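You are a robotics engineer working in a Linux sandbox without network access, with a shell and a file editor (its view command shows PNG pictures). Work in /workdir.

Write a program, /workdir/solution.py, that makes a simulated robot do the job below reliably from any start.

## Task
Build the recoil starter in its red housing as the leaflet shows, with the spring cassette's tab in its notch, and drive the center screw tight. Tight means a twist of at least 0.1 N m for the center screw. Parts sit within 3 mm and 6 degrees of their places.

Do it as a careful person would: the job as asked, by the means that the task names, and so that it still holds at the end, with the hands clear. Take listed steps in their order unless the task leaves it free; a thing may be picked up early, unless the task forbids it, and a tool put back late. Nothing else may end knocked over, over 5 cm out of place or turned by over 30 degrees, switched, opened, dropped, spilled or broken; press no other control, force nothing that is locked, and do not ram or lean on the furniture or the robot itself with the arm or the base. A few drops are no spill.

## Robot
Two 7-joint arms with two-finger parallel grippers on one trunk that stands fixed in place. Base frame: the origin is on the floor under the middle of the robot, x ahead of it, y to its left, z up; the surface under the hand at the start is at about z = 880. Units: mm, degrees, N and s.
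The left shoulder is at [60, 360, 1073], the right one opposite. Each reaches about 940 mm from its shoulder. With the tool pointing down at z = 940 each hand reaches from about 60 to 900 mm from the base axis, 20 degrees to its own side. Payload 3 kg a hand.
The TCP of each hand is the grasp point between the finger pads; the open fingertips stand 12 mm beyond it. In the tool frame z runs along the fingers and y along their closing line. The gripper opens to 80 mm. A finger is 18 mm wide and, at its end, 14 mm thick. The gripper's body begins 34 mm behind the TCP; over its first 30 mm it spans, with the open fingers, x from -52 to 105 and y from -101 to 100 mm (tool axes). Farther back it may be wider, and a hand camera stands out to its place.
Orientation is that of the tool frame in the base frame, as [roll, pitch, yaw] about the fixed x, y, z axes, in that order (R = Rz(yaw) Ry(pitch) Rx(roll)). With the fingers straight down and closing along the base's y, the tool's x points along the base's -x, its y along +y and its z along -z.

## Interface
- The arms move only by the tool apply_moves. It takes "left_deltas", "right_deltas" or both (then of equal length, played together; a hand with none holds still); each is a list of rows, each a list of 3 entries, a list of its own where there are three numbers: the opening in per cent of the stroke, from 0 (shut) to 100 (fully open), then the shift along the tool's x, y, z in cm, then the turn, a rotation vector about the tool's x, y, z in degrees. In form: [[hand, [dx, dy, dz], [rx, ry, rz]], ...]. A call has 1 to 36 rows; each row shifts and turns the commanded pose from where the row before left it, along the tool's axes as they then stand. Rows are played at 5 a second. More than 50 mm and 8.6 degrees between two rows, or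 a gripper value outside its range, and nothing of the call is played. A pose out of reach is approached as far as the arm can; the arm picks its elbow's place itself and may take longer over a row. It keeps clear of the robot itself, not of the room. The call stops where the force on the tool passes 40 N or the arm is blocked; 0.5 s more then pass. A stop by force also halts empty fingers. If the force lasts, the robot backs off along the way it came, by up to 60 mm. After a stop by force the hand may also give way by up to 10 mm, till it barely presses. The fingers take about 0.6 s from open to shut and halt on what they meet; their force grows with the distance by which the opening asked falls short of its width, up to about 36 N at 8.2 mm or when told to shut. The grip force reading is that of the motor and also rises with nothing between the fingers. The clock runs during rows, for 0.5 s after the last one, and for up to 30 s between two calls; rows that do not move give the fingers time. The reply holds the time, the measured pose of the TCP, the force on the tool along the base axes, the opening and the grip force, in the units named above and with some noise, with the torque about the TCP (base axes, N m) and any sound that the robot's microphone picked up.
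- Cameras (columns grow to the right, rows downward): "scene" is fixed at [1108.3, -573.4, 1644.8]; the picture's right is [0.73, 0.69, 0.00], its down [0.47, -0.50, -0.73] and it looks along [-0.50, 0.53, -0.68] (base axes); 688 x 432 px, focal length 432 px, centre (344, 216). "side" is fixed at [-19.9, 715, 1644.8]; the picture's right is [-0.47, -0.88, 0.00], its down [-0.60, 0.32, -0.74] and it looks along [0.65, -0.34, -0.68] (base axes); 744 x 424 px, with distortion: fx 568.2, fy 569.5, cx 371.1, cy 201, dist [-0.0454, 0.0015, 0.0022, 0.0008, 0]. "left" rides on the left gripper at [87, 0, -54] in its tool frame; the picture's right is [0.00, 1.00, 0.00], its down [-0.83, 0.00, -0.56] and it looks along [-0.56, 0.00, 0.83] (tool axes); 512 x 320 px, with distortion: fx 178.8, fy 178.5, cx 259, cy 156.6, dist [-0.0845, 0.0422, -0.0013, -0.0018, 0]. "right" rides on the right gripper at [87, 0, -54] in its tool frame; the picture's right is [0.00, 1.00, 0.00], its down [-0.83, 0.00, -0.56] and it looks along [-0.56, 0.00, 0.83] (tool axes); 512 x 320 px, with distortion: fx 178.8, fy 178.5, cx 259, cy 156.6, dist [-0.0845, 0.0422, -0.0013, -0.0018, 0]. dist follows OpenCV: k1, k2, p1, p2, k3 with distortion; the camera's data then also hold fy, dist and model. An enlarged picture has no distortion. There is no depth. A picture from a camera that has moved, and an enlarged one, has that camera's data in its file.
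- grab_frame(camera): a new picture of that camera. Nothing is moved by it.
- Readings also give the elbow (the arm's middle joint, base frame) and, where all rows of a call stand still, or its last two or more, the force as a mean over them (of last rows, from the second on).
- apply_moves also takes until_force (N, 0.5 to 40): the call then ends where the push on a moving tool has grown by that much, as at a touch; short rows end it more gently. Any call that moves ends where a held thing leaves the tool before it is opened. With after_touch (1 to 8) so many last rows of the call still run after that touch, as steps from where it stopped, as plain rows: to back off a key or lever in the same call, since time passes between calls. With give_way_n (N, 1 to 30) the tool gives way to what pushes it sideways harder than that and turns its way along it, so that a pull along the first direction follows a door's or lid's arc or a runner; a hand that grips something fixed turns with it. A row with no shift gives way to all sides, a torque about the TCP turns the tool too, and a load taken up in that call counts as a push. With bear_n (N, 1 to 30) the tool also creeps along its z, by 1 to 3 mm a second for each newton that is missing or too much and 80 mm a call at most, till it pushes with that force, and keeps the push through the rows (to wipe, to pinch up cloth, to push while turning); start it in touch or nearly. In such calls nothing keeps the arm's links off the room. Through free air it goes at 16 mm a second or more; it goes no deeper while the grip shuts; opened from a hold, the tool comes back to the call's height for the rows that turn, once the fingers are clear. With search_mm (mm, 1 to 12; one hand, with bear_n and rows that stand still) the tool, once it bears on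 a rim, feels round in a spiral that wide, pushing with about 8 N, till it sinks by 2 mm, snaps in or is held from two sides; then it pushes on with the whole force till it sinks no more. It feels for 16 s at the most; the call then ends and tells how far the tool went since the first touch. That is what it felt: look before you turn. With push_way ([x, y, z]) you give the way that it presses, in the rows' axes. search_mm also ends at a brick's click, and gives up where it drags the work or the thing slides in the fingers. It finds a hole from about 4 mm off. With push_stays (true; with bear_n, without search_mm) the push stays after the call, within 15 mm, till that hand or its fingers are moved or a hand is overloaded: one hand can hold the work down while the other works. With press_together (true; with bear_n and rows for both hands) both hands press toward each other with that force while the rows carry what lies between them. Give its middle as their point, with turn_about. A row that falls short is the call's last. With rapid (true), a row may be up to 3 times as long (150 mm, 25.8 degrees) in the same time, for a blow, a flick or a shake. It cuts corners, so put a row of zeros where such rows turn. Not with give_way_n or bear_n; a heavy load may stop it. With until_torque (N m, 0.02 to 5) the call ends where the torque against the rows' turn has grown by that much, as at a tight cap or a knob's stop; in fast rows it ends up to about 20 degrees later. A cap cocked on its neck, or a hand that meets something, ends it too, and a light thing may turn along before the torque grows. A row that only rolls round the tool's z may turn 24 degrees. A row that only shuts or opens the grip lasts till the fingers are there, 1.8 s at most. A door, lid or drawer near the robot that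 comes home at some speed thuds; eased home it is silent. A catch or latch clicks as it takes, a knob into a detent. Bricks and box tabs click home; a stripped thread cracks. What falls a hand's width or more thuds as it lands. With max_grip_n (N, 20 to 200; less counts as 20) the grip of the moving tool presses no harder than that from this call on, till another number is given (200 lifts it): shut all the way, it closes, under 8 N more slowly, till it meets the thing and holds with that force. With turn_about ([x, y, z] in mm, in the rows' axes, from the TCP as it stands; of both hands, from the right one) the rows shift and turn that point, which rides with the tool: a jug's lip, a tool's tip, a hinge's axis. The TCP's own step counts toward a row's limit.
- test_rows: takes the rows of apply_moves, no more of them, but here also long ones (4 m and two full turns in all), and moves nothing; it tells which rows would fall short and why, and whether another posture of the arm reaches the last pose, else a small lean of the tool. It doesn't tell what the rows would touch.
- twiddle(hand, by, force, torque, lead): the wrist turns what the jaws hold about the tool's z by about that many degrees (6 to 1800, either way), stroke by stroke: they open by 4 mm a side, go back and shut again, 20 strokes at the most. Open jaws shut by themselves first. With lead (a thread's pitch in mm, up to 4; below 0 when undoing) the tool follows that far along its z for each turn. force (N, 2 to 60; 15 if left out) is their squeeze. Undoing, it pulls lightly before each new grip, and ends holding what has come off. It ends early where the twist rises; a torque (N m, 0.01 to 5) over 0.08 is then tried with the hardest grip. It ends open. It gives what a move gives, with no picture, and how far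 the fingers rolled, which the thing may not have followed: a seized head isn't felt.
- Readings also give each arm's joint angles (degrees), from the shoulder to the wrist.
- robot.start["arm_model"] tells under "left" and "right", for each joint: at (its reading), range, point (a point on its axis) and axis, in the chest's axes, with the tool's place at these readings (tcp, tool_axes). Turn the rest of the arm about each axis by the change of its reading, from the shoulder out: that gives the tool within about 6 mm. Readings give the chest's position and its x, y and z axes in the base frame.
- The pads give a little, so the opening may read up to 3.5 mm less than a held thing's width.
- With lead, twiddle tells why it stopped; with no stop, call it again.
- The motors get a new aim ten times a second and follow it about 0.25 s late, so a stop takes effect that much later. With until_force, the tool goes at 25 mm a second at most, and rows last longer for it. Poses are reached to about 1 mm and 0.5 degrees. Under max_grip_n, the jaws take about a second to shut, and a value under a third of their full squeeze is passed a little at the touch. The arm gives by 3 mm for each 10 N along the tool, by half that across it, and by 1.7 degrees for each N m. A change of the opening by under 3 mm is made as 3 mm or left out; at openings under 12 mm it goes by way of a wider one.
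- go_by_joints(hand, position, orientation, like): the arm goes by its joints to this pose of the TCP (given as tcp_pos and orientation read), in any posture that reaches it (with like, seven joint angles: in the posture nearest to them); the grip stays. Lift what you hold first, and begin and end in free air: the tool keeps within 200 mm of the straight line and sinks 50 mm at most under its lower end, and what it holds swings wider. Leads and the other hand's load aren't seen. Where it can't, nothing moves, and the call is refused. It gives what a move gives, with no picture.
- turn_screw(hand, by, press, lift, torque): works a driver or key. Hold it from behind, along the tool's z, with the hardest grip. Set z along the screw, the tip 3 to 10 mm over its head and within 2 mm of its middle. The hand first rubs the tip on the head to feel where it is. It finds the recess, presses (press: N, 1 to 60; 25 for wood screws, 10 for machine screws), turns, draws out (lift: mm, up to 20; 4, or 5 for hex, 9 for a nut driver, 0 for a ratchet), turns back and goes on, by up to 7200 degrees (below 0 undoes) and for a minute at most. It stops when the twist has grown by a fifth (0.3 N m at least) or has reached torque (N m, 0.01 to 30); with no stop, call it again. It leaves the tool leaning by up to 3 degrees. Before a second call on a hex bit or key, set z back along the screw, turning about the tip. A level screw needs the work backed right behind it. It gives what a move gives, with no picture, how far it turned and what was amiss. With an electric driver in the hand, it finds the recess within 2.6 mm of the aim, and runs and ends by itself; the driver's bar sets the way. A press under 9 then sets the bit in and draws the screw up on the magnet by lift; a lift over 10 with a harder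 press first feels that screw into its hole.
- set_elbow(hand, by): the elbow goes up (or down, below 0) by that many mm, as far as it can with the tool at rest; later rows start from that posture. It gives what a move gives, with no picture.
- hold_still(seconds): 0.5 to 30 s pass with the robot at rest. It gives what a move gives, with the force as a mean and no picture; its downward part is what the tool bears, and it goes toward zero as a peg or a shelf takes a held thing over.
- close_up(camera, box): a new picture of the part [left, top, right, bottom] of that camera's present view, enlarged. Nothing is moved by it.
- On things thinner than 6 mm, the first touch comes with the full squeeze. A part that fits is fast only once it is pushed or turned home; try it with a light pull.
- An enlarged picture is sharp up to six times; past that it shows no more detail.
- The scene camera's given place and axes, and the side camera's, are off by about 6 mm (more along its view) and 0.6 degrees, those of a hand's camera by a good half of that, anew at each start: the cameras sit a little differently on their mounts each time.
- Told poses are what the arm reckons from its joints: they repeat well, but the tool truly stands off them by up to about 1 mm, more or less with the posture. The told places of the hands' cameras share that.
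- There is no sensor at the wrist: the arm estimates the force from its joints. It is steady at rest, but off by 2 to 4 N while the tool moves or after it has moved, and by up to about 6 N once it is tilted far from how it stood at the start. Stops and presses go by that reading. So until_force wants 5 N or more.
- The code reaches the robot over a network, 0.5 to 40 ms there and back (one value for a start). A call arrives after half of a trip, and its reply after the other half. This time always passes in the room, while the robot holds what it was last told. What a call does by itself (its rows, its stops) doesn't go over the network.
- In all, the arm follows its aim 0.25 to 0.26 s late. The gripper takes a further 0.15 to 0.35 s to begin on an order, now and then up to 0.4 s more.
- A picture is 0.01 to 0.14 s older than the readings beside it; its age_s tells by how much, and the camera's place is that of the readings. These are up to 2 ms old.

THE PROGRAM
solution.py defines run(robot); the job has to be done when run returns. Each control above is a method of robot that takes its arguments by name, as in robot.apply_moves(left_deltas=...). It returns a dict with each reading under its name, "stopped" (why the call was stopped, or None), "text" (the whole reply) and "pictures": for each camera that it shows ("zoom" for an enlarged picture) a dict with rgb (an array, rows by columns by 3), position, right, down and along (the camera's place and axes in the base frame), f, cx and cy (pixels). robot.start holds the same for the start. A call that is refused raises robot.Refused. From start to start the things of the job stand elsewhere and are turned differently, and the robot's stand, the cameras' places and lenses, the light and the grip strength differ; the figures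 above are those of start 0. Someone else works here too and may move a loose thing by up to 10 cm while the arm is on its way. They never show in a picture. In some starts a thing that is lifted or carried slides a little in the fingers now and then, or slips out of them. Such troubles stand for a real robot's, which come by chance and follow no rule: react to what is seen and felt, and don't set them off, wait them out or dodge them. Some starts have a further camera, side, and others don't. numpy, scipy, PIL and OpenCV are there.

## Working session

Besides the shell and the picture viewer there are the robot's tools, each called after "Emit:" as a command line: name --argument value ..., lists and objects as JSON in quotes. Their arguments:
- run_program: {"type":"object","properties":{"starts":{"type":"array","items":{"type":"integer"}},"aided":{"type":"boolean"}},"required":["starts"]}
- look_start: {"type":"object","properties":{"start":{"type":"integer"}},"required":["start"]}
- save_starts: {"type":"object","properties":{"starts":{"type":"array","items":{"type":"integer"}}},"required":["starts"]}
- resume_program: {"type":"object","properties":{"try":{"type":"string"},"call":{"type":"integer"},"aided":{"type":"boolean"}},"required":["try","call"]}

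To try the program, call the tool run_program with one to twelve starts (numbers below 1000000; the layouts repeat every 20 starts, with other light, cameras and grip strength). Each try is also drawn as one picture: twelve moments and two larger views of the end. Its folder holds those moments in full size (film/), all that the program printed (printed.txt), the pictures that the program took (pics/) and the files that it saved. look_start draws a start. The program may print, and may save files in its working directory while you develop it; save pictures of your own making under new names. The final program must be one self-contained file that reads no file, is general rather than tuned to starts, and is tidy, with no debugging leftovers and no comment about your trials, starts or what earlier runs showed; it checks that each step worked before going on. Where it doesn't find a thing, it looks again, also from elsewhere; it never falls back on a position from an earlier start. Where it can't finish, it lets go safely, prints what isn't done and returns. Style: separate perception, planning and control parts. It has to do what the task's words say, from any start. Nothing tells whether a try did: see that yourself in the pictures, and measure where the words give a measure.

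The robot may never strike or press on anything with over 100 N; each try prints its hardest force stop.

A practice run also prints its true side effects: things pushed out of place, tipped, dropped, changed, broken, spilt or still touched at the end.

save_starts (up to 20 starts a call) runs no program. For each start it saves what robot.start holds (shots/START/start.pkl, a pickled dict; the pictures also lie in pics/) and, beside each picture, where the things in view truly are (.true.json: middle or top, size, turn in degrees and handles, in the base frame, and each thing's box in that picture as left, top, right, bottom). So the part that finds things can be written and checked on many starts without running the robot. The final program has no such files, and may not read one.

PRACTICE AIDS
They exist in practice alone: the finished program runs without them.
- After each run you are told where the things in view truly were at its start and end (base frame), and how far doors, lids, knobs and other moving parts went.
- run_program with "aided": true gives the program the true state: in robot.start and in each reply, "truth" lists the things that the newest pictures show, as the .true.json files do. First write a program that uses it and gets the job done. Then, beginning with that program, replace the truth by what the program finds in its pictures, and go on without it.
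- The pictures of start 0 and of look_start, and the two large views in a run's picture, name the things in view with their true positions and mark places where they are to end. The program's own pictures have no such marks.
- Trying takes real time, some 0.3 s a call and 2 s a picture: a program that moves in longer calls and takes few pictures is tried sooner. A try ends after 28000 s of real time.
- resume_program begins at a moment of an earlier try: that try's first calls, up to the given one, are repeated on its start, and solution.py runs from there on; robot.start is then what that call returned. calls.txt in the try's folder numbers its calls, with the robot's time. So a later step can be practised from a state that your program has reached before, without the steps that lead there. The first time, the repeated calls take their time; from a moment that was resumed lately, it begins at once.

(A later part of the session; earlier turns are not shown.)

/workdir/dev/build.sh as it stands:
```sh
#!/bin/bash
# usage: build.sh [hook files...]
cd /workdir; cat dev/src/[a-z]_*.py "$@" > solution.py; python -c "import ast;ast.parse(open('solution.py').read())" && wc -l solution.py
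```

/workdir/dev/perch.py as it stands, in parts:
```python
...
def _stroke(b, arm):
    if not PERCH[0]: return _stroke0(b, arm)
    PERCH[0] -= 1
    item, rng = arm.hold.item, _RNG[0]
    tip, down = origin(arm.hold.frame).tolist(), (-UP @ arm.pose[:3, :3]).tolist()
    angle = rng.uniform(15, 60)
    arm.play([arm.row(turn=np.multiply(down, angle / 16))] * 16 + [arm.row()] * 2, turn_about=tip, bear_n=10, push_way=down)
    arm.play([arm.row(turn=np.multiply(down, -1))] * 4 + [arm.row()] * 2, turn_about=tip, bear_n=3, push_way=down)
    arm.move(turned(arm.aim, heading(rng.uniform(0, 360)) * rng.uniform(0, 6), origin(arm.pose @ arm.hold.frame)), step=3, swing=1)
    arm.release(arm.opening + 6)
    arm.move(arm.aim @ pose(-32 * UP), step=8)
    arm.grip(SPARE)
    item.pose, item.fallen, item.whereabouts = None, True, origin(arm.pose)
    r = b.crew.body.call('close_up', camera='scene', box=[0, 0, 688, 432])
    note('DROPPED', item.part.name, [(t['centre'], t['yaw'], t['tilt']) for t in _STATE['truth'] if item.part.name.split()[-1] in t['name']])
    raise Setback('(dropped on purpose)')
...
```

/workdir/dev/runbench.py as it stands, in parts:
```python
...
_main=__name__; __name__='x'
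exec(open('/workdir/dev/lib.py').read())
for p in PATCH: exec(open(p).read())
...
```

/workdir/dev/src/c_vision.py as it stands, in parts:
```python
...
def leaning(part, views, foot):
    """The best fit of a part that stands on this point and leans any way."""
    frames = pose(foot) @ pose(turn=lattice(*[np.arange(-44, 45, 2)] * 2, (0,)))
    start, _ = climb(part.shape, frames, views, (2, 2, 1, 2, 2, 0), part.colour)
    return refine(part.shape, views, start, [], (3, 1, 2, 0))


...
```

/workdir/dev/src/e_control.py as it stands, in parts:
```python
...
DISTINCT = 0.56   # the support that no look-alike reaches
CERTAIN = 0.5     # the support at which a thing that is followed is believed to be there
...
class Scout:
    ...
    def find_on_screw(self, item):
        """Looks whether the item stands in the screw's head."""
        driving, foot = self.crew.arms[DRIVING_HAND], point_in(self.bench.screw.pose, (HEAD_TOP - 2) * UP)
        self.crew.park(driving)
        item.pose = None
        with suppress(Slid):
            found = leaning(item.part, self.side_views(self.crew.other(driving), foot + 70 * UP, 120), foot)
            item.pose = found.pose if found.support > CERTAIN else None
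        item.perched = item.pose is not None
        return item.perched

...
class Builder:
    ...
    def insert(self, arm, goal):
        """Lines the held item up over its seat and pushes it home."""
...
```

Emit:
run_program --starts '[1,2,4,5,6,8]' --aided true

```text
start 1: the program ran to its end; ended at 1398 s after 827 calls; force stops 0; side effects: none; picture: runs/064_start1/film.png
truly, at the start (base frame, mm): spring cassette middle [785.0, 268.0, 894.0], turned -35.0 degrees; rope reel middle [768.0, 162.0, 902.0], turned -70.0 degrees; starter pawl middle [772.0, -172.0, 902.0], turned -90.0 degrees; starter pawl middle [772.0, -220.0, 902.0], turned -90.0 degrees; friction collar middle [838.0, -210.0, 894.0], turned -90.0 degrees; friction plate middle [840.0, -300.0, 894.0], turned -90.0 degrees; starter housing middle [777.0, -1.0, 915.0], turned -90.0 degrees; starter job board middle [768.0, -20.0, 903.0], turned -90.0 degrees; tire inflator pressure dial middle [922.0, 5.0, 940.0], turned to 0.0 degrees (shut 0.0, open 120.0); cross screwdriver middle [694.0, -248.0, 904.0], turned -90.0 degrees; tire inflator start button middle [929.0, -50.0, 928.0], slid to -0.0 (shut 0.0, open 4.0); tire inflator middle [988.0, -50.0, 961.0], turned -90.0 degrees; tire inflator air chuck middle [990.0, -130.0, 1022.0], turned -90.0 degrees; ball pressurizer cap middle [1100.0, 220.0, 1107.0], turned 90.0 degrees; maple block middle [770.0, -590.0, 915.0], turned 100.0 degrees
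truly, at the end (base frame, mm): spring cassette middle [763.0, -20.0, 899.0], turned -91.0 degrees; rope reel middle [768.0, -19.0, 917.0], turned -90.0 degrees; starter pawl middle [770.0, -38.0, 927.0], turned -89.0 degrees; starter pawl middle [765.0, 0.0, 927.0], turned 89.0 degrees; friction collar middle [768.0, -20.0, 932.0], turned -123.0 degrees; friction plate middle [767.0, -20.0, 943.0], turned -90.0 degrees; cross screwdriver middle [685.0, -252.0, 901.0], turned -93.0 degrees; starter leaflet middle [716.0, 588.0, 1013.0], turned -71.0 degrees; maple block middle [770.0, -590.0, 915.0], turned 100.0 degrees; starter job board middle [768.0, -20.0, 903.0], turned -90.0 degrees; starter housing middle [777.0, -1.0, 915.0], turned -91.0 degrees
truly, parts that move: tire inflator pressure dial turns from 0 (shut) to 120 (open) degrees: 0 at the start, 0 to 0 on the way, 0 at the end; tire inflator start button slides from 0 (shut) to 4 (open) mm: -0 at the start, -0 to -0 on the way, -0 at the end; measuring drawer slides from 0 (shut) to 352 (open) mm: 0 at the start, 0 to 0 on the way, 0 at the end; spanners drawer slides from 0 (shut) to 352 (open) mm: 0 at the start, 0 to 0 on the way, 0 at the end; locks drawer slides from 0 (shut) to 352 (open) mm: 0 at the start, 0 to 0 on the way, 0 at the end; bronze bushing slides from 0 (shut) to 17 (open) mm: 0 at the start, 0 to 0 on the way, 0 at the end
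[80 114s] Trying again: the spring cassette slipped out of the fingers.
[115 173s] Trying again: the spring cassette slipped out of the fingers.
[826 1394s] The starter is built and its screw is tight.

start 2: the program ran to its end; ended at 1744 s after 1019 calls; force stops 0; side effects: wj rs driver is still touched; picture: runs/064_start2/film.png
truly, at the start (base frame, mm): spring cassette middle [785.0, 268.0, 894.0], turned -35.0 degrees; rope reel middle [768.0, 162.0, 902.0], turned -70.0 degrees; starter pawl middle [772.0, -172.0, 902.0], turned -90.0 degrees; starter pawl middle [772.0, -220.0, 902.0], turned -90.0 degrees; friction collar middle [838.0, -210.0, 894.0], turned -90.0 degrees; friction plate middle [840.0, -300.0, 894.0], turned -90.0 degrees; cross screwdriver middle [694.0, -248.0, 904.0], turned -90.0 degrees; maple block middle [770.0, -590.0, 915.0], turned 100.0 degrees; starter housing middle [777.0, -1.0, 915.0], turned -90.0 degrees
truly, at the end (base frame, mm): spring cassette middle [764.0, -20.0, 899.0], turned -90.0 degrees; rope reel middle [768.0, -21.0, 917.0], turned -91.0 degrees; starter pawl middle [766.0, -2.0, 927.0], turned 90.0 degrees; starter pawl middle [770.0, -40.0, 927.0], turned -91.0 degrees; friction collar middle [768.0, -20.0, 932.0], turned 0.0 degrees; friction plate middle [768.0, -20.0, 943.0], turned -88.0 degrees; cross screwdriver middle [476.0, -311.0, 1013.0], turned 180.0 degrees; starter leaflet middle [719.0, 631.0, 1013.0], turned -70.0 degrees; maple block middle [770.0, -590.0, 915.0], turned 100.0 degrees; starter job board middle [768.0, -20.0, 903.0], turned -90.0 degrees; starter housing middle [777.0, -1.0, 915.0], turned -90.0 degrees
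truly, parts that move: measuring drawer slides from 0 (shut) to 352 (open) mm: 0 at the start, 0 to 0 on the way, 0 at the end; spanners drawer slides from 0 (shut) to 352 (open) mm: 0 at the start, 0 to 0 on the way, 0 at the end; tire inflator pressure dial turns from 0 (shut) to 120 (open) degrees: 0 at the start, 0 to 0 on the way, 0 at the end; tire inflator start button slides from 0 (shut) to 4 (open) mm: -0 at the start, -0 to -0 on the way, -0 at the end; locks drawer slides from 0 (shut) to 352 (open) mm: 0 at the start, 0 to 0 on the way, 0 at the end; bronze bushing slides from 0 (shut) to 17 (open) mm: 0 at the start, 0 to 0 on the way, 0 at the end; arbor press lever turns from 0 (shut) to 110 (open) degrees: -0 at the start, -0 to -0 on the way, -0 at the end
[534 932s] Trying again: the screwdriver is nowhere to be seen.
[647 1118s] Trying again: the screwdriver is nowhere to be seen.
[775 1340s] Trying again: the screwdriver is nowhere to be seen.
[896 1543s] Trying again: the screwdriver is nowhere to be seen.
[1017 1741s] Stopped: too much went wrong, and now the screwdriver is nowhere to be seen. Not done: drive the screw tight, put the screwdriver back.

start 4: the program ran to its end; ended at 1603 s after 916 calls; force stops 0; side effects: wj rs driver is still touched; picture: runs/064_start4/film.png
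truly, at the start (base frame, mm): spring cassette middle [785.0, 268.0, 894.0], turned -35.0 degrees; rope reel middle [768.0, 162.0, 902.0], turned -70.0 degrees; starter pawl middle [772.0, -172.0, 902.0], turned -90.0 degrees; starter pawl middle [772.0, -220.0, 902.0], turned -90.0 degrees; friction collar middle [838.0, -210.0, 894.0], turned -90.0 degrees; friction plate middle [840.0, -300.0, 894.0], turned -90.0 degrees; center screw middle [768.0, -270.0, 902.0], turned -90.0 degrees; cross screwdriver middle [694.0, -248.0, 904.0], turned -90.0 degrees; starter housing middle [777.0, -1.0, 915.0], turned -90.0 degrees; starter job board middle [768.0, -20.0, 903.0], turned -90.0 degrees; tire inflator pressure dial middle [922.0, 5.0, 940.0], turned to 0.0 degrees (shut 0.0, open 120.0)
truly, at the end (base frame, mm): spring cassette middle [764.0, -21.0, 899.0], turned -90.0 degrees; rope reel middle [768.0, -21.0, 917.0], turned -91.0 degrees; starter pawl middle [767.0, -2.0, 927.0], turned 91.0 degrees; starter pawl middle [771.0, -39.0, 927.0], turned -91.0 degrees; friction collar middle [768.0, -20.0, 932.0], turned -120.0 degrees; friction plate middle [768.0, -20.0, 943.0], turned -90.0 degrees; center screw middle [768.0, -20.0, 943.0], turned -108.0 degrees; cross screwdriver middle [468.0, -313.0, 1021.0], turned -180.0 degrees; starter leaflet middle [703.0, 628.0, 1013.0], turned -78.0 degrees; maple block middle [770.0, -590.0, 915.0], turned 100.0 degrees; starter job board middle [768.0, -20.0, 903.0], turned -90.0 degrees; starter housing middle [777.0, -1.0, 915.0], turned -90.0 degrees
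truly, parts that move: tire inflator pressure dial turns from 0 (shut) to 120 (open) degrees: 0 at the start, 0 to 0 on the way, 0 at the end; measuring drawer slides from 0 (shut) to 352 (open) mm: 0 at the start, 0 to 0 on the way, 0 at the end; spanners drawer slides from 0 (shut) to 352 (open) mm: 0 at the start, 0 to 0 on the way, 0 at the end; tire inflator start button slides from 0 (shut) to 4 (open) mm: -0 at the start, -0 to -0 on the way, -0 at the end; locks drawer slides from 0 (shut) to 352 (open) mm: 0 at the start, 0 to 0 on the way, 0 at the end; arbor press lever turns from 0 (shut) to 110 (open) degrees: -0 at the start, -0 to -0 on the way, -0 at the end
[525 936s] Trying again: the screwdriver is nowhere to be seen.
[621 1107s] Trying again: the screwdriver is nowhere to be seen.
[718 1273s] Trying again: the screwdriver is nowhere to be seen.
[814 1433s] Trying again: the screwdriver is nowhere to be seen.
[914 1600s] Stopped: too much went wrong, and now the screwdriver is nowhere to be seen. Not done: drive the screw tight, put the screwdriver back.

start 5: the program ran to its end; ended at 1938 s after 1163 calls; force stops 0; side effects: wj rs driver is still touched; picture: runs/064_start5/film.png
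truly, at the start (base frame, mm): spring cassette middle [785.0, 268.0, 894.0], turned -35.0 degrees; rope reel middle [768.0, 162.0, 902.0], turned -70.0 degrees; starter pawl middle [772.0, -172.0, 902.0], turned -90.0 degrees; starter pawl middle [772.0, -220.0, 902.0], turned -90.0 degrees; friction collar middle [838.0, -210.0, 894.0], turned -90.0 degrees; friction plate middle [840.0, -300.0, 894.0], turned -90.0 degrees; center screw middle [768.0, -270.0, 902.0], turned -90.0 degrees; cross screwdriver middle [694.0, -248.0, 904.0], turned -90.0 degrees; starter job board middle [768.0, -20.0, 903.0], turned -90.0 degrees; starter housing middle [777.0, -1.0, 915.0], turned -90.0 degrees; maple block middle [770.0, -590.0, 915.0], turned 100.0 degrees
truly, at the end (base frame, mm): spring cassette middle [763.0, -21.0, 899.0], turned -90.0 degrees; rope reel middle [768.0, -21.0, 917.0], turned -90.0 degrees; starter pawl middle [766.0, -2.0, 927.0], turned 90.0 degrees; starter pawl middle [770.0, -40.0, 927.0], turned -90.0 degrees; friction collar middle [768.0, -21.0, 932.0], turned 0.0 degrees; friction plate middle [768.0, -21.0, 943.0], turned -90.0 degrees; center screw middle [767.0, -21.0, 943.0], turned -117.0 degrees; cross screwdriver middle [476.0, -313.0, 1017.0], turned -179.0 degrees; starter leaflet middle [622.0, 631.0, 1013.0], turned -78.0 degrees; maple block middle [770.0, -590.0, 915.0], turned 100.0 degrees; starter job board middle [768.0, -20.0, 903.0], turned -90.0 degrees; starter housing middle [776.0, -2.0, 915.0], turned -90.0 degrees
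truly, parts that move: measuring drawer slides from 0 (shut) to 352 (open) mm: 0 at the start, 0 to 0 on the way, 0 at the end; spanners drawer slides from 0 (shut) to 352 (open) mm: 0 at the start, 0 to 0 on the way, 0 at the end; tire inflator pressure dial turns from 0 (shut) to 120 (open) degrees: 0 at the start, 0 to 0 on the way, 0 at the end; tire inflator start button slides from 0 (shut) to 4 (open) mm: -0 at the start, -0 to -0 on the way, -0 at the end; locks drawer slides from 0 (shut) to 352 (open) mm: 0 at the start, 0 to 0 on the way, 0 at the end; arbor press lever turns from 0 (shut) to 110 (open) degrees: -0 at the start, -0 to -0 on the way, -0 at the end; hydraulic press ram slides from 0 (shut) to 70 (open) mm: 0 at the start, 0 to 0 on the way, 0 at the end
[370 652s] Trying again: the fingers did not get a hold on the screwdriver.
[670 1118s] Trying again: the housing is nowhere to be seen.
[808 1361s] Trying again: the screwdriver is nowhere to be seen.
[924 1552s] Trying again: the screwdriver is nowhere to be seen.
[1045 1747s] Trying again: the screwdriver is nowhere to be seen.
[1161 1936s] Stopped: too much went wrong, and now the screwdriver is nowhere to be seen. Not done: drive the screw tight, put the screwdriver back.

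start 6: the program ran to its end; ended at 1512 s after 891 calls; force stops 0; side effects: wj rs driver is still touched; picture: runs/064_start6/film.png
truly, at the start (base frame, mm): spring cassette middle [785.0, 268.0, 894.0], turned -35.0 degrees; rope reel middle [768.0, 162.0, 902.0], turned -70.0 degrees; starter pawl middle [772.0, -172.0, 902.0], turned -90.0 degrees; starter pawl middle [772.0, -220.0, 902.0], turned -90.0 degrees; friction collar middle [838.0, -210.0, 894.0], turned -90.0 degrees; friction plate middle [840.0, -300.0, 894.0], turned -90.0 degrees; cross screwdriver middle [694.0, -248.0, 904.0], turned -90.0 degrees; maple block middle [770.0, -590.0, 915.0], turned 100.0 degrees; starter housing middle [777.0, -1.0, 915.0], turned -90.0 degrees; starter job board middle [768.0, -20.0, 903.0], turned -90.0 degrees
truly, at the end (base frame, mm): spring cassette middle [763.0, -20.0, 899.0], turned -90.0 degrees; rope reel middle [768.0, -21.0, 917.0], turned -90.0 degrees; starter pawl middle [766.0, -2.0, 927.0], turned 92.0 degrees; starter pawl middle [770.0, -40.0, 927.0], turned -90.0 degrees; friction collar middle [768.0, -20.0, 932.0], turned -119.0 degrees; friction plate middle [768.0, -20.0, 943.0], turned -90.0 degrees; cross screwdriver middle [468.0, -309.0, 1025.0], turned 179.0 degrees; starter leaflet middle [682.0, 620.0, 1013.0], turned -78.0 degrees; maple block middle [770.0, -590.0, 915.0], turned 100.0 degrees; starter job board middle [768.0, -20.0, 903.0], turned -90.0 degrees; starter housing middle [777.0, -1.0, 915.0], turned -90.0 degrees
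truly, parts that move: measuring drawer slides from 0 (shut) to 352 (open) mm: 0 at the start, 0 to 0 on the way, 0 at the end; spanners drawer slides from 0 (shut) to 352 (open) mm: 0 at the start, 0 to 0 on the way, 0 at the end; tire inflator pressure dial turns from 0 (shut) to 120 (open) degrees: 0 at the start, 0 to 0 on the way, 0 at the end; tire inflator start button slides from 0 (shut) to 4 (open) mm: -0 at the start, -0 to -0 on the way, -0 at the end; locks drawer slides from 0 (shut) to 352 (open) mm: 0 at the start, 0 to 0 on the way, 0 at the end; arbor press lever turns from 0 (shut) to 110 (open) degrees: -0 at the start, -0 to -0 on the way, -0 at the end
[508 872s] Trying again: the screwdriver is nowhere to be seen.
[604 1037s] Trying again: the screwdriver is nowhere to be seen.
[697 1191s] Trying again: the screwdriver is nowhere to be seen.
[793 1353s] Trying again: the screwdriver is nowhere to be seen.
[889 1509s] Stopped: too much went wrong, and now the screwdriver is nowhere to be seen. Not done: drive the screw tight, put the screwdriver back.

start 8: the program ran to its end; ended at 1720 s after 1024 calls; force stops 0; side effects: none; picture: runs/064_start8/film.png
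truly, at the start (base frame, mm): spring cassette middle [785.0, 268.0, 894.0], turned -35.0 degrees; rope reel middle [768.0, 162.0, 902.0], turned -70.0 degrees; starter pawl middle [772.0, -172.0, 902.0], turned -90.0 degrees; starter pawl middle [772.0, -220.0, 902.0], turned -90.0 degrees; friction collar middle [838.0, -210.0, 894.0], turned -90.0 degrees; friction plate middle [840.0, -300.0, 894.0], turned -90.0 degrees; cross screwdriver middle [694.0, -248.0, 904.0], turned -90.0 degrees; starter housing middle [777.0, -1.0, 915.0], turned -90.0 degrees; starter job board middle [768.0, -20.0, 903.0], turned -90.0 degrees; tire inflator pressure dial middle [922.0, 5.0, 940.0], turned to 0.0 degrees (shut 0.0, open 120.0); tire inflator start button middle [929.0, -50.0, 928.0], slid to -0.0 (shut 0.0, open 4.0); tire inflator middle [988.0, -50.0, 961.0], turned -90.0 degrees; ball pressurizer cap middle [1100.0, 220.0, 1107.0], turned 90.0 degrees
truly, at the end (base frame, mm): spring cassette middle [763.0, -21.0, 899.0], turned -91.0 degrees; rope reel middle [768.0, -20.0, 917.0], turned -91.0 degrees; starter pawl middle [771.0, -39.0, 927.0], turned -91.0 degrees; starter pawl middle [766.0, -2.0, 927.0], turned 90.0 degrees; friction collar middle [768.0, -21.0, 932.0], turned -1.0 degrees; friction plate middle [768.0, -21.0, 943.0], turned -89.0 degrees; cross screwdriver middle [696.0, -248.0, 905.0], turned -87.0 degrees; starter leaflet middle [646.0, 645.0, 1013.0], turned -71.0 degrees; maple block middle [770.0, -590.0, 915.0], turned 100.0 degrees; starter job board middle [768.0, -20.0, 903.0], turned -90.0 degrees; starter housing middle [777.0, -2.0, 915.0], turned -90.0 degrees
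truly, parts that move: tire inflator pressure dial turns from 0 (shut) to 120 (open) degrees: 0 at the start, 0 to 0 on the way, 0 at the end; tire inflator start button slides from 0 (shut) to 4 (open) mm: -0 at the start, -0 to -0 on the way, -0 at the end; measuring drawer slides from 0 (shut) to 352 (open) mm: 0 at the start, 0 to 0 on the way, 0 at the end; spanners drawer slides from 0 (shut) to 352 (open) mm: 0 at the start, 0 to 0 on the way, 0 at the end; locks drawer slides from 0 (shut) to 352 (open) mm: 0 at the start, 0 to 0 on the way, 0 at the end; bronze bushing slides from 0 (shut) to 17 (open) mm: 0 at the start, 0 to 0 on the way, 0 at the end; arbor press lever turns from 0 (shut) to 110 (open) degrees: -0 at the start, -0 to -0 on the way, -0 at the end
[285 404s] Trying again: the friction plate slipped out of the fingers.
[589 997s] Trying again: the fingers did not get a hold on the screwdriver.
[650 1099s] Trying again: the screwdriver has slid too far in the fingers.
[861 1474s] Trying again: the screwdriver is nowhere to be seen.
[1023 1716s] The starter is built and its screw is tight.
```

```bash
cd /workdir; for s in 1 2 4 5 6 8; do echo "== $s"; grep -E "DROPPED|LEANING|PRINT|HOMING|REMOVAL|NUDGE|TAKEN screwd|STROKE" runs/064_start$s/events.txt | awk '/screwdriver/{p=1} p' | cut -c1-200 | head -24; done
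```

```text
== 1
[443 774s] TAKEN screwdriver right [ 21.  38.   5.  86. -37.  78. -49.] tilt 87.0
[480 822s] DROPPED screwdriver [([764.0, 3.0, 1049.0], -89.0, 74)]
[480 822s] PRINT Trying again: (dropped on purpose).
[500 862s] LEANING 0.91 [ 765.2    3.9 1049.4] 14.0 [([764.0, 3.0, 1049.0], -89.0, 74)]
[500 862s] HOMING screwdriver ('right', 32.5, [-0.0, -5.6, 171.2, -90.7, 90.7, 52.4], 'cost', 22.6, 'goal', [692.4, -348.5, 896.5, -87.1, 0.3, -0.3], 'twist', np.float64(-69.0)) 1.2s
[512 886s] TAKEN screwdriver right [ 15.  37.   8.  66.  42.  64. -84.] tilt 87.0
[537 923s] TAKEN screwdriver right [ 37.  38. -16.  88. -25.  73. -56.] tilt 87.0
[574 970s] DROPPED screwdriver [([783.0, -4.0, 1049.0], -137.0, 73)]
[574 970s] PRINT Trying again: (dropped on purpose).
[594 1008s] LEANING 0.93 [ 786.3   -3.  1051.4] 14.0 [([783.0, -4.0, 1049.0], -137.0, 73)]
[594 1008s] HOMING screwdriver ('right', 32.5, [-4.0, -4.0, 171.2, -46.7, 112.7, 27.0], 'cost', 21.7, 'goal', [692.4, -348.5, 896.5, -82.0, 34.3, 35.5], 'twist', np.float64(-69.0)) 0.3s
[611 1035s] TAKEN screwdriver right [ 36.  32. -13.  81.  41.  30. -46.] tilt 87.0
[635 1072s] TAKEN screwdriver right [ 48.  40. -30.  89. -15.  69. -62.] tilt 85.0
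[660 1109s] DROPPED screwdriver [([746.0, -38.0, 1048.0], 42.0, 100)]
[660 1109s] PRINT Trying again: (dropped on purpose).
[680 1149s] LEANING 0.45 [705.1 -85.7 997.3] 65.0 [([476.0, -310.0, 1020.0], -180.0, 56)]
[744 1262s] HOMING screwdriver ('right', 32.5, [4.0, -0.0, 168.0, -127.3, 0.0, 127.3], 'cost', 1.7, 'goal', [692.4, -348.5, 896.5, -67.4, -67.0, -70.9], 'twist', np.float64(-75.0)) 0.5s
[753 1279s] TAKEN screwdriver right [ 47.  29. -30. 107.  19.  40.  -1.] tilt 82.0
[779 1318s] TAKEN screwdriver right [ 45.  40. -26.  88. -17.  70. -60.] tilt 86.0
[807 1364s] STROKE True -0.55 [768.9 -18.4 965.7]
[826 1394s] PRINT The starter is built and its screw is tight.
== 2
[360 630s] TAKEN screwdriver right [ 21.  38.   5.  86. -37.  77. -49.] tilt 87.0
[383 663s] DROPPED screwdriver [([759.0, -47.0, 1048.0], 68.0, 101)]
[383 663s] PRINT Trying again: (dropped on purpose).
[403 701s] LEANING 0.41 [ 707.4  -91.  1001.9] 60.0 [([462.0, -311.0, 1025.0], -179.0, 52)]
[534 932s] PRINT Trying again: the screwdriver is nowhere to be seen.
[647 1118s] PRINT Trying again: the screwdriver is nowhere to be seen.
[775 1340s] PRINT Trying again: the screwdriver is nowhere to be seen.
[896 1543s] PRINT Trying again: the screwdriver is nowhere to be seen.
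[1017 1741s] PRINT Stopped: too much went wrong, and now the screwdriver is nowhere to be seen. Not done: drive the screw tight, put the screwdriver back.
== 4
[367 661s] TAKEN screwdriver right [ 21.  39.   5.  85. -38.  78. -49.] tilt 88.0
[398 704s] DROPPED screwdriver [([762.0, -47.0, 1048.0], 84.0, 99)]
[398 704s] PRINT Trying again: (dropped on purpose).
[418 743s] LEANING 0.47 [707.  -83.7 997.4] 63.0 [([463.0, -311.0, 1025.0], 180.0, 49)]
[525 936s] PRINT Trying again: the screwdriver is nowhere to be seen.
[621 1107s] PRINT Trying again: the screwdriver is nowhere to be seen.
[718 1273s] PRINT Trying again: the screwdriver is nowhere to be seen.
[814 1433s] PRINT Trying again: the screwdriver is nowhere to be seen.
[914 1600s] PRINT Stopped: too much went wrong, and now the screwdriver is nowhere to be seen. Not done: drive the screw tight, put the screwdriver back.
== 5
[370 652s] PRINT Trying again: the fingers did not get a hold on the screwdriver.
[390 680s] TAKEN screwdriver right [ 20.  38.   6.  86. -38.  78. -49.] tilt 88.0
[425 725s] DROPPED screwdriver [([817.0, 92.0, 925.0], -115.0, 19)]
[425 725s] PRINT Trying again: (dropped on purpose).
[445 763s] LEANING 0.40 [ 699.4  -86.  1001.7] 60.0 [([817.0, 92.0, 925.0], -115.0, 19)]
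[485 824s] HOMING screwdriver None 0.9s
[485 824s] REMOVAL screwdriver ('left', 32.5, [6.2, -1.7, 166.9, -10.5, -79.5, -12.5], 'cost', 8.4, 'goal', [544.5, -103.0, 888.4, -66.2, -67.8, -69.6], 'twist', np.float64(-49.0)) 6.1s
[495 848s] TAKEN screwdriver left [-11.  59.  40.  63. -27.  55. -92.] tilt 108.0
[523 892s] TAKEN screwdriver right [ 37.  46.  18.  74. -36.  93. -31.] tilt 87.0
[540 922s] DROPPED screwdriver [([750.0, -43.0, 1048.0], 50.0, 100)]
[540 922s] PRINT Trying again: (dropped on purpose).
[670 1118s] PRINT Trying again: the housing is nowhere to be seen.
[689 1153s] LEANING 0.43 [ 701.6  -77.9 1010. ] 55.0 [([469.0, -313.0, 1022.0], -179.0, 58)]
[808 1361s] PRINT Trying again: the screwdriver is nowhere to be seen.
[924 1552s] PRINT Trying again: the screwdriver is nowhere to be seen.
[1045 1747s] PRINT Trying again: the screwdriver is nowhere to be seen.
[1161 1936s] PRINT Stopped: too much went wrong, and now the screwdriver is nowhere to be seen. Not done: drive the screw tight, put the screwdriver back.
== 6
[366 630s] TAKEN screwdriver right [ 20.  38.   5.  86. -37.  77. -50.] tilt 87.0
[393 668s] DROPPED screwdriver [([758.0, -47.0, 1048.0], 65.0, 101)]
[393 668s] PRINT Trying again: (dropped on purpose).
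[413 706s] LEANING 0.47 [703.6 -86.  997.5] 64.0 [([464.0, -308.0, 1028.0], 178.0, 50)]
[508 872s] PRINT Trying again: the screwdriver is nowhere to be seen.
[604 1037s] PRINT Trying again: the screwdriver is nowhere to be seen.
[697 1191s] PRINT Trying again: the screwdriver is nowhere to be seen.
[793 1353s] PRINT Trying again: the screwdriver is nowhere to be seen.
[889 1509s] PRINT Stopped: too much went wrong, and now the screwdriver is nowhere to be seen. Not done: drive the screw tight, put the screwdriver back.
== 8
[445 752s] TAKEN screwdriver right [ 21.  38.   5.  87. -37.  77. -49.] tilt 87.0
[471 791s] DROPPED screwdriver [([791.0, -8.0, 1048.0], -140.0, 72)]
[471 791s] PRINT Trying again: (dropped on purpose).
[491 830s] LEANING 0.95 [ 793.2   -5.7 1047.7] 17.0 [([791.0, -8.0, 1048.0], -140.0, 72)]
[491 830s] HOMING screwdriver ('right', 32.5, [-4.9, -2.8, 171.2, -31.3, 116.8, 18.1], 'cost', 20.0, 'goal', [691.9, -348.7, 894.8, -78.1, 45.4, 47.4], 'twist', np.float64(-69.0)) 1.1s
[505 855s] TAKEN screwdriver right [22. 31.  5. 83. -1. 20. -5.] tilt 87.0
[530 892s] TAKEN screwdriver right [ 26.  38.  -1.  86. -34.  77. -50.] tilt 88.0
[555 929s] DROPPED screwdriver [([645.0, 26.0, 898.0], -72.0, 24)]
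[555 929s] PRINT Trying again: (dropped on purpose).
[575 970s] LEANING 0.52 [704.2 -82.3 995.1] 59.0 [([645.0, 26.0, 898.0], -72.0, 24)]
[575 970s] HOMING screwdriver ('right', 32.5, [2.0, 3.4, 168.7, 51.8, -89.7, 43.5], 'cost', 7.0, 'goal', [691.9, -348.7, 894.8, -29.1, -107.3, -113.2], 'twist', np.float64(108.0)) 0.4s
[589 997s] PRINT Trying again: the fingers did not get a hold on the screwdriver.
[606 1028s] LEANING 0.49 [701.7 -84.3 996.9] 62.0 [([645.0, 26.0, 898.0], -72.0, 24)]
[631 1075s] TAKEN screwdriver right [ 44.  55.   5.  59. -37.  89. -53.] tilt 88.0
[650 1099s] PRINT Trying again: the screwdriver has slid too far in the fingers.
[689 1166s] TAKEN screwdriver right [ 41.  55.  11.  59. -41.  90. -52.] tilt 88.0
[730 1219s] DROPPED screwdriver [([755.0, -46.0, 1048.0], 60.0, 101)]
[730 1219s] PRINT Trying again: (dropped on purpose).
[750 1259s] LEANING 0.47 [702.9 -88.3 996.4] 62.0 [([467.0, -312.0, 1021.0], -180.0, 49)]
[861 1474s] PRINT Trying again: the screwdriver is nowhere to be seen.
[935 1585s] TAKEN screwdriver right [ 8. 49.  5. 63. -3. 99.  3.] tilt 81.0
[964 1636s] STROKE True -0.26 [767.6 -20.3 964.6]
[991 1673s] HOMING screwdriver ('right', 32.5, [3.9, -0.0, 168.7, -137.9, 0.0, 115.7], 'cost', 1.5, 'goal', [691.9, -348.7, 894.8, -67.3, -66.9, -70.9], 'twist', np.float64(-72.0)) 0.3s
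[1003 1689s] TAKEN screwdriver right [ 42.  31. -35. 104.  21.  53. -12.] tilt 81.0
```

View /workdir/runs/064_start2/film.png

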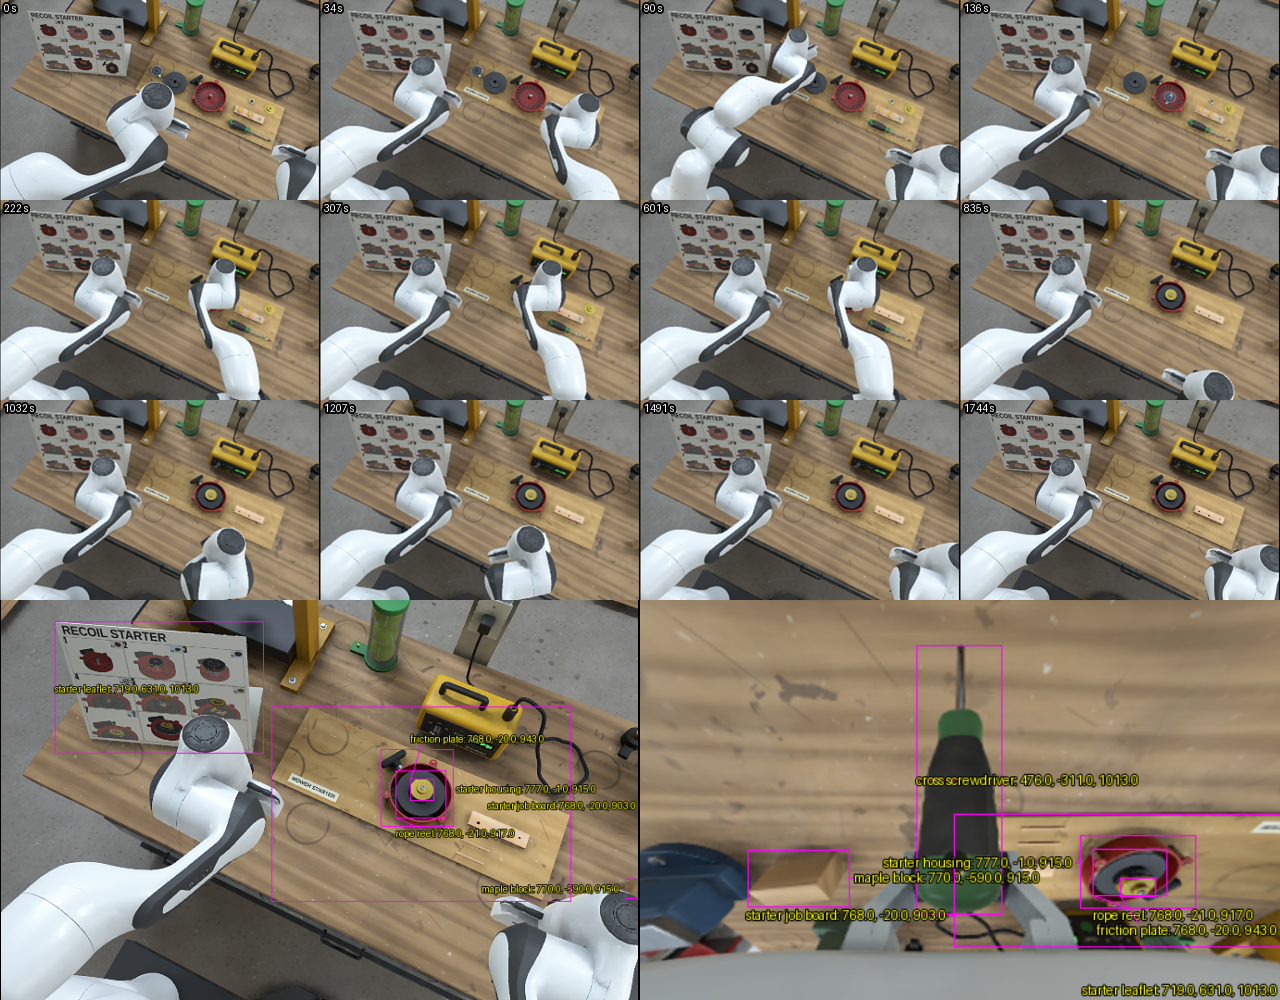

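```bash
cd /workdir; cat > /tmp/ed.py <<'EOF'
import sys; sys.path.insert(0,'/workdir/dev'); from edit import *
sub('c', "np.arange(-44, 45, 2)", "np.arange(-26, 27, 2)")
sub('e', "item.pose = found.pose if found.support > CERTAIN else None\n        item.perched", "item.pose = found.pose if found.support > DISTINCT else None\n        item.perched")
EOF
python /tmp/ed.py; sed -i 's/pose(-32 \* UP), step=8)/pose(-65 * UP), step=8)/' dev/perch.py; dev/build.sh dev/hooks.py dev/perch.py
```

```text
2583 solution.py
```

Emit:
run_program --starts '[2,4,5,6,9,10]' --aided true

```text
start 2: the program ran to its end; ended at 1519 s after 866 calls; force stops 1, the hardest at 44 N; side effects: none; picture: runs/065_start2/film.png
truly, at the start (base frame, mm): spring cassette middle [785.0, 268.0, 894.0], turned -35.0 degrees; rope reel middle [768.0, 162.0, 902.0], turned -70.0 degrees; starter pawl middle [772.0, -172.0, 902.0], turned -90.0 degrees; starter pawl middle [772.0, -220.0, 902.0], turned -90.0 degrees; friction collar middle [838.0, -210.0, 894.0], turned -90.0 degrees; friction plate middle [840.0, -300.0, 894.0], turned -90.0 degrees; cross screwdriver middle [694.0, -248.0, 904.0], turned -90.0 degrees; maple block middle [770.0, -590.0, 915.0], turned 100.0 degrees; starter housing middle [777.0, -1.0, 915.0], turned -90.0 degrees
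truly, at the end (base frame, mm): spring cassette middle [764.0, -20.0, 899.0], turned -91.0 degrees; rope reel middle [769.0, -20.0, 917.0], turned -91.0 degrees; starter pawl middle [767.0, 0.0, 927.0], turned 87.0 degrees; starter pawl middle [771.0, -38.0, 927.0], turned -88.0 degrees; friction collar middle [769.0, -20.0, 932.0], turned -121.0 degrees; friction plate middle [768.0, -20.0, 943.0], turned -91.0 degrees; cross screwdriver middle [698.0, -251.0, 902.0], turned -87.0 degrees; starter leaflet middle [719.0, 631.0, 1013.0], turned -70.0 degrees; maple block middle [770.0, -590.0, 915.0], turned 100.0 degrees; starter job board middle [768.0, -20.0, 903.0], turned -90.0 degrees; starter housing middle [777.0, -1.0, 915.0], turned -90.0 degrees
truly, parts that move: measuring drawer slides from 0 (shut) to 352 (open) mm: 0 at the start, 0 to 0 on the way, 0 at the end; spanners drawer slides from 0 (shut) to 352 (open) mm: 0 at the start, 0 to 0 on the way, 0 at the end; tire inflator pressure dial turns from 0 (shut) to 120 (open) degrees: 0 at the start, 0 to 0 on the way, 0 at the end; tire inflator start button slides from 0 (shut) to 4 (open) mm: -0 at the start, -0 to -0 on the way, -0 at the end; locks drawer slides from 0 (shut) to 352 (open) mm: 0 at the start, 0 to 0 on the way, 0 at the end; bronze bushing slides from 0 (shut) to 17 (open) mm: 0 at the start, 0 to 0 on the way, 0 at the end
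[603 1050s] Trying again: the right hand met something.
[634 1105s] Trying again: the fingers did not get a hold on the screwdriver.
[693 1215s] Trying again: the fingers did not get a hold on the screwdriver.
[865 1515s] The starter is built and its screw is tight.

start 4: the program ran to its end; ended at 1176 s after 677 calls; force stops 0; side effects: none; picture: runs/065_start4/film.png
truly, at the start (base frame, mm): spring cassette middle [785.0, 268.0, 894.0], turned -35.0 degrees; rope reel middle [768.0, 162.0, 902.0], turned -70.0 degrees; starter pawl middle [772.0, -172.0, 902.0], turned -90.0 degrees; starter pawl middle [772.0, -220.0, 902.0], turned -90.0 degrees; friction collar middle [838.0, -210.0, 894.0], turned -90.0 degrees; friction plate middle [840.0, -300.0, 894.0], turned -90.0 degrees; center screw middle [768.0, -270.0, 902.0], turned -90.0 degrees; cross screwdriver middle [694.0, -248.0, 904.0], turned -90.0 degrees; starter housing middle [777.0, -1.0, 915.0], turned -90.0 degrees; starter job board middle [768.0, -20.0, 903.0], turned -90.0 degrees; tire inflator pressure dial middle [922.0, 5.0, 940.0], turned to 0.0 degrees (shut 0.0, open 120.0)
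truly, at the end (base frame, mm): spring cassette middle [764.0, -20.0, 899.0], turned -90.0 degrees; rope reel middle [768.0, -20.0, 917.0], turned -92.0 degrees; starter pawl middle [766.0, -2.0, 927.0], turned 92.0 degrees; starter pawl middle [769.0, -39.0, 927.0], turned -93.0 degrees; friction collar middle [768.0, -20.0, 932.0], turned -121.0 degrees; friction plate middle [768.0, -20.0, 943.0], turned -91.0 degrees; center screw middle [768.0, -20.0, 943.0], turned -147.0 degrees; cross screwdriver middle [700.0, -246.0, 900.0], turned -89.0 degrees; starter leaflet middle [703.0, 628.0, 1013.0], turned -78.0 degrees; maple block middle [770.0, -590.0, 915.0], turned 100.0 degrees; starter job board middle [768.0, -20.0, 903.0], turned -90.0 degrees; starter housing middle [777.0, -1.0, 915.0], turned -90.0 degrees
truly, parts that move: tire inflator pressure dial turns from 0 (shut) to 120 (open) degrees: 0 at the start, 0 to 0 on the way, 0 at the end; measuring drawer slides from 0 (shut) to 352 (open) mm: 0 at the start, 0 to 0 on the way, 0 at the end; spanners drawer slides from 0 (shut) to 352 (open) mm: 0 at the start, 0 to 0 on the way, 0 at the end; tire inflator start button slides from 0 (shut) to 4 (open) mm: -0 at the start, -0 to -0 on the way, -0 at the end; locks drawer slides from 0 (shut) to 352 (open) mm: 0 at the start, 0 to 0 on the way, 0 at the end
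[676 1169s] The starter is built and its screw is tight.

start 5: the program ran to its end; ended at 1202 s after 721 calls; force stops 0; side effects: none; picture: runs/065_start5/film.png
truly, at the start (base frame, mm): spring cassette middle [785.0, 268.0, 894.0], turned -35.0 degrees; rope reel middle [768.0, 162.0, 902.0], turned -70.0 degrees; starter pawl middle [772.0, -172.0, 902.0], turned -90.0 degrees; starter pawl middle [772.0, -220.0, 902.0], turned -90.0 degrees; friction collar middle [838.0, -210.0, 894.0], turned -90.0 degrees; friction plate middle [840.0, -300.0, 894.0], turned -90.0 degrees; center screw middle [768.0, -270.0, 902.0], turned -90.0 degrees; cross screwdriver middle [694.0, -248.0, 904.0], turned -90.0 degrees; starter job board middle [768.0, -20.0, 903.0], turned -90.0 degrees; starter housing middle [777.0, -1.0, 915.0], turned -90.0 degrees; maple block middle [770.0, -590.0, 915.0], turned 100.0 degrees
truly, at the end (base frame, mm): spring cassette middle [764.0, -20.0, 899.0], turned -90.0 degrees; rope reel middle [768.0, -20.0, 917.0], turned -91.0 degrees; starter pawl middle [771.0, -39.0, 927.0], turned -90.0 degrees; starter pawl middle [766.0, -1.0, 927.0], turned 90.0 degrees; friction collar middle [768.0, -20.0, 932.0], turned 0.0 degrees; friction plate middle [768.0, -20.0, 943.0], turned -91.0 degrees; cross screwdriver middle [696.0, -240.0, 902.0], turned -87.0 degrees; starter leaflet middle [622.0, 631.0, 1013.0], turned -78.0 degrees; maple block middle [770.0, -590.0, 915.0], turned 100.0 degrees; starter job board middle [768.0, -20.0, 903.0], turned -90.0 degrees; starter housing middle [777.0, -1.0, 915.0], turned -91.0 degrees
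truly, parts that move: measuring drawer slides from 0 (shut) to 352 (open) mm: 0 at the start, 0 to 0 on the way, 0 at the end; spanners drawer slides from 0 (shut) to 352 (open) mm: 0 at the start, 0 to 0 on the way, 0 at the end; tire inflator pressure dial turns from 0 (shut) to 120 (open) degrees: 0 at the start, 0 to 0 on the way, 0 at the end; tire inflator start button slides from 0 (shut) to 4 (open) mm: -0 at the start, -0 to -0 on the way, -0 at the end; locks drawer slides from 0 (shut) to 352 (open) mm: 0 at the start, 0 to 0 on the way, 0 at the end
[720 1198s] The starter is built and its screw is tight.

start 6: the program ran to its end; ended at 1287 s after 767 calls; force stops 1, the hardest at 46 N; side effects: none; picture: runs/065_start6/film.png
truly, at the start (base frame, mm): spring cassette middle [785.0, 268.0, 894.0], turned -35.0 degrees; rope reel middle [768.0, 162.0, 902.0], turned -70.0 degrees; starter pawl middle [772.0, -172.0, 902.0], turned -90.0 degrees; starter pawl middle [772.0, -220.0, 902.0], turned -90.0 degrees; friction collar middle [838.0, -210.0, 894.0], turned -90.0 degrees; friction plate middle [840.0, -300.0, 894.0], turned -90.0 degrees; cross screwdriver middle [694.0, -248.0, 904.0], turned -90.0 degrees; maple block middle [770.0, -590.0, 915.0], turned 100.0 degrees; starter housing middle [777.0, -1.0, 915.0], turned -90.0 degrees; starter job board middle [768.0, -20.0, 903.0], turned -90.0 degrees
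truly, at the end (base frame, mm): spring cassette middle [766.0, -20.0, 899.0], turned -90.0 degrees; rope reel middle [771.0, -20.0, 917.0], turned -90.0 degrees; starter pawl middle [768.0, -1.0, 927.0], turned 91.0 degrees; starter pawl middle [773.0, -39.0, 927.0], turned -91.0 degrees; friction collar middle [770.0, -20.0, 932.0], turned -120.0 degrees; friction plate middle [771.0, -20.0, 943.0], turned -91.0 degrees; cross screwdriver middle [691.0, -250.0, 904.0], turned -96.0 degrees; starter leaflet middle [682.0, 620.0, 1013.0], turned -78.0 degrees; maple block middle [770.0, -590.0, 915.0], turned 100.0 degrees; starter job board middle [770.0, -20.0, 903.0], turned -90.0 degrees; starter housing middle [779.0, -1.0, 915.0], turned -90.0 degrees
truly, parts that move: measuring drawer slides from 0 (shut) to 352 (open) mm: 0 at the start, 0 to 0 on the way, 0 at the end; spanners drawer slides from 0 (shut) to 352 (open) mm: 0 at the start, 0 to 0 on the way, 0 at the end; tire inflator pressure dial turns from 0 (shut) to 120 (open) degrees: 0 at the start, 0 to 0 on the way, 0 at the end; tire inflator start button slides from 0 (shut) to 4 (open) mm: -0 at the start, -0 to -0 on the way, -0 at the end; locks drawer slides from 0 (shut) to 352 (open) mm: 0 at the start, 0 to 0 on the way, 0 at the end
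[516 878s] Trying again: the right hand met something.
[542 928s] Trying again: the right hand met something.
[766 1283s] The starter is built and its screw is tight.

start 9: the program ran to its end; ended at 1405 s after 870 calls; force stops 0; side effects: none; picture: runs/065_start9/film.png
truly, at the start (base frame, mm): spring cassette middle [785.0, 268.0, 894.0], turned -35.0 degrees; rope reel middle [768.0, 162.0, 902.0], turned -70.0 degrees; starter pawl middle [772.0, -172.0, 902.0], turned -90.0 degrees; starter pawl middle [772.0, -220.0, 902.0], turned -90.0 degrees; friction collar middle [838.0, -210.0, 894.0], turned -90.0 degrees; friction plate middle [840.0, -300.0, 894.0], turned -90.0 degrees; cross screwdriver middle [694.0, -248.0, 904.0], turned -90.0 degrees; starter housing middle [777.0, -1.0, 915.0], turned -90.0 degrees; starter job board middle [768.0, -20.0, 903.0], turned -90.0 degrees
truly, at the end (base frame, mm): spring cassette middle [764.0, -21.0, 899.0], turned -90.0 degrees; rope reel middle [769.0, -21.0, 917.0], turned -91.0 degrees; starter pawl middle [767.0, -1.0, 927.0], turned 89.0 degrees; starter pawl middle [771.0, -39.0, 927.0], turned -88.0 degrees; friction collar middle [769.0, -20.0, 932.0], turned -120.0 degrees; friction plate middle [769.0, -21.0, 943.0], turned -90.0 degrees; starter leaflet middle [636.0, 615.0, 1013.0], turned -55.0 degrees; maple block middle [770.0, -590.0, 915.0], turned 100.0 degrees; starter job board middle [769.0, -20.0, 903.0], turned -90.0 degrees; starter housing middle [778.0, -1.0, 915.0], turned -90.0 degrees
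truly, parts that move: measuring drawer slides from 0 (shut) to 352 (open) mm: 0 at the start, 0 to 0 on the way, 0 at the end; spanners drawer slides from 0 (shut) to 352 (open) mm: 0 at the start, 0 to 0 on the way, 0 at the end; tire inflator pressure dial turns from 0 (shut) to 120 (open) degrees: 0 at the start, 0 to 0 on the way, 0 at the end; tire inflator start button slides from 0 (shut) to 4 (open) mm: -0 at the start, -0 to -0 on the way, -0 at the end; locks drawer slides from 0 (shut) to 352 (open) mm: 0 at the start, 0 to 0 on the way, 0 at the end; bronze bushing slides from 0 (shut) to 17 (open) mm: 0 at the start, 0 to 0 on the way, 0 at the end; arbor press lever turns from 0 (shut) to 110 (open) degrees: -0 at the start, -0 to -0 on the way, -0 at the end; hydraulic press ram slides from 0 (shut) to 70 (open) mm: 0 at the start, 0 to 0 on the way, 0 at the end
[561 951s] Trying again: the screwdriver is nowhere to be seen.
[613 1023s] Trying again: the screwdriver is nowhere to be seen.
[772 1276s] Trying again: the screwdriver is nowhere to be seen.
[820 1342s] Trying again: the screwdriver is nowhere to be seen.
[868 1402s] Stopped: too much went wrong, and now the screwdriver is nowhere to be seen. Not done: drive the screw tight, put the screwdriver back.

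start 10: the program ran to its end; ended at 1750 s after 1079 calls; force stops 0; side effects: none; picture: runs/065_start10/film.png
truly, at the start (base frame, mm): spring cassette middle [785.0, 268.0, 894.0], turned -35.0 degrees; rope reel middle [768.0, 162.0, 902.0], turned -70.0 degrees; starter pawl middle [772.0, -172.0, 902.0], turned -90.0 degrees; starter pawl middle [772.0, -220.0, 902.0], turned -90.0 degrees; friction collar middle [838.0, -210.0, 894.0], turned -90.0 degrees; friction plate middle [840.0, -300.0, 894.0], turned -90.0 degrees; center screw middle [768.0, -270.0, 902.0], turned -90.0 degrees; cross screwdriver middle [694.0, -248.0, 904.0], turned -90.0 degrees; maple block middle [770.0, -590.0, 915.0], turned 100.0 degrees
truly, at the end (base frame, mm): spring cassette middle [764.0, -20.0, 899.0], turned -91.0 degrees; rope reel middle [768.0, -20.0, 917.0], turned -91.0 degrees; starter pawl middle [765.0, -1.0, 927.0], turned 89.0 degrees; starter pawl middle [769.0, -39.0, 927.0], turned -89.0 degrees; friction collar middle [768.0, -20.0, 932.0], turned -121.0 degrees; friction plate middle [768.0, -20.0, 943.0], turned -92.0 degrees; center screw middle [768.0, -20.0, 943.0], turned -155.0 degrees; cross screwdriver middle [694.0, -248.0, 904.0], turned -90.0 degrees; starter leaflet middle [673.0, 630.0, 1013.0], turned -63.0 degrees; maple block middle [770.0, -590.0, 915.0], turned 100.0 degrees; starter job board middle [768.0, -20.0, 903.0], turned -90.0 degrees; starter housing middle [777.0, -1.0, 915.0], turned -91.0 degrees
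truly, parts that move: measuring drawer slides from 0 (shut) to 352 (open) mm: 0 at the start, 0 to 0 on the way, 0 at the end; spanners drawer slides from 0 (shut) to 352 (open) mm: 0 at the start, 0 to 0 on the way, 0 at the end; tire inflator pressure dial turns from 0 (shut) to 120 (open) degrees: 0 at the start, 0 to 0 on the way, 0 at the end; tire inflator start button slides from 0 (shut) to 4 (open) mm: -0 at the start, -0 to -0 on the way, -0 at the end; locks drawer slides from 0 (shut) to 352 (open) mm: 0 at the start, 0 to 0 on the way, 0 at the end
[231 319s] Trying again: the pawl slipped out of the fingers.
[411 568s] Trying again: the center screw slipped out of the fingers.
[611 1007s] Trying again: the fingers did not get a hold on the screwdriver.
[633 1036s] Trying again: the fingers did not get a hold on the screwdriver.
[699 1126s] Trying again: the right hand was stopped on its way.
[736 1189s] Trying again: the fingers did not get a hold on the screwdriver.
[760 1224s] Trying again: the screwdriver slipped out of the fingers.
[784 1257s] Trying again: the fingers did not get a hold on the screwdriver.
[911 1475s] Trying again: the screwdriver slipped out of the fingers.
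[955 1559s] Trying again: the screwdriver slipped out of the fingers.
[1078 1746s] The starter is built and its screw is tight.
```

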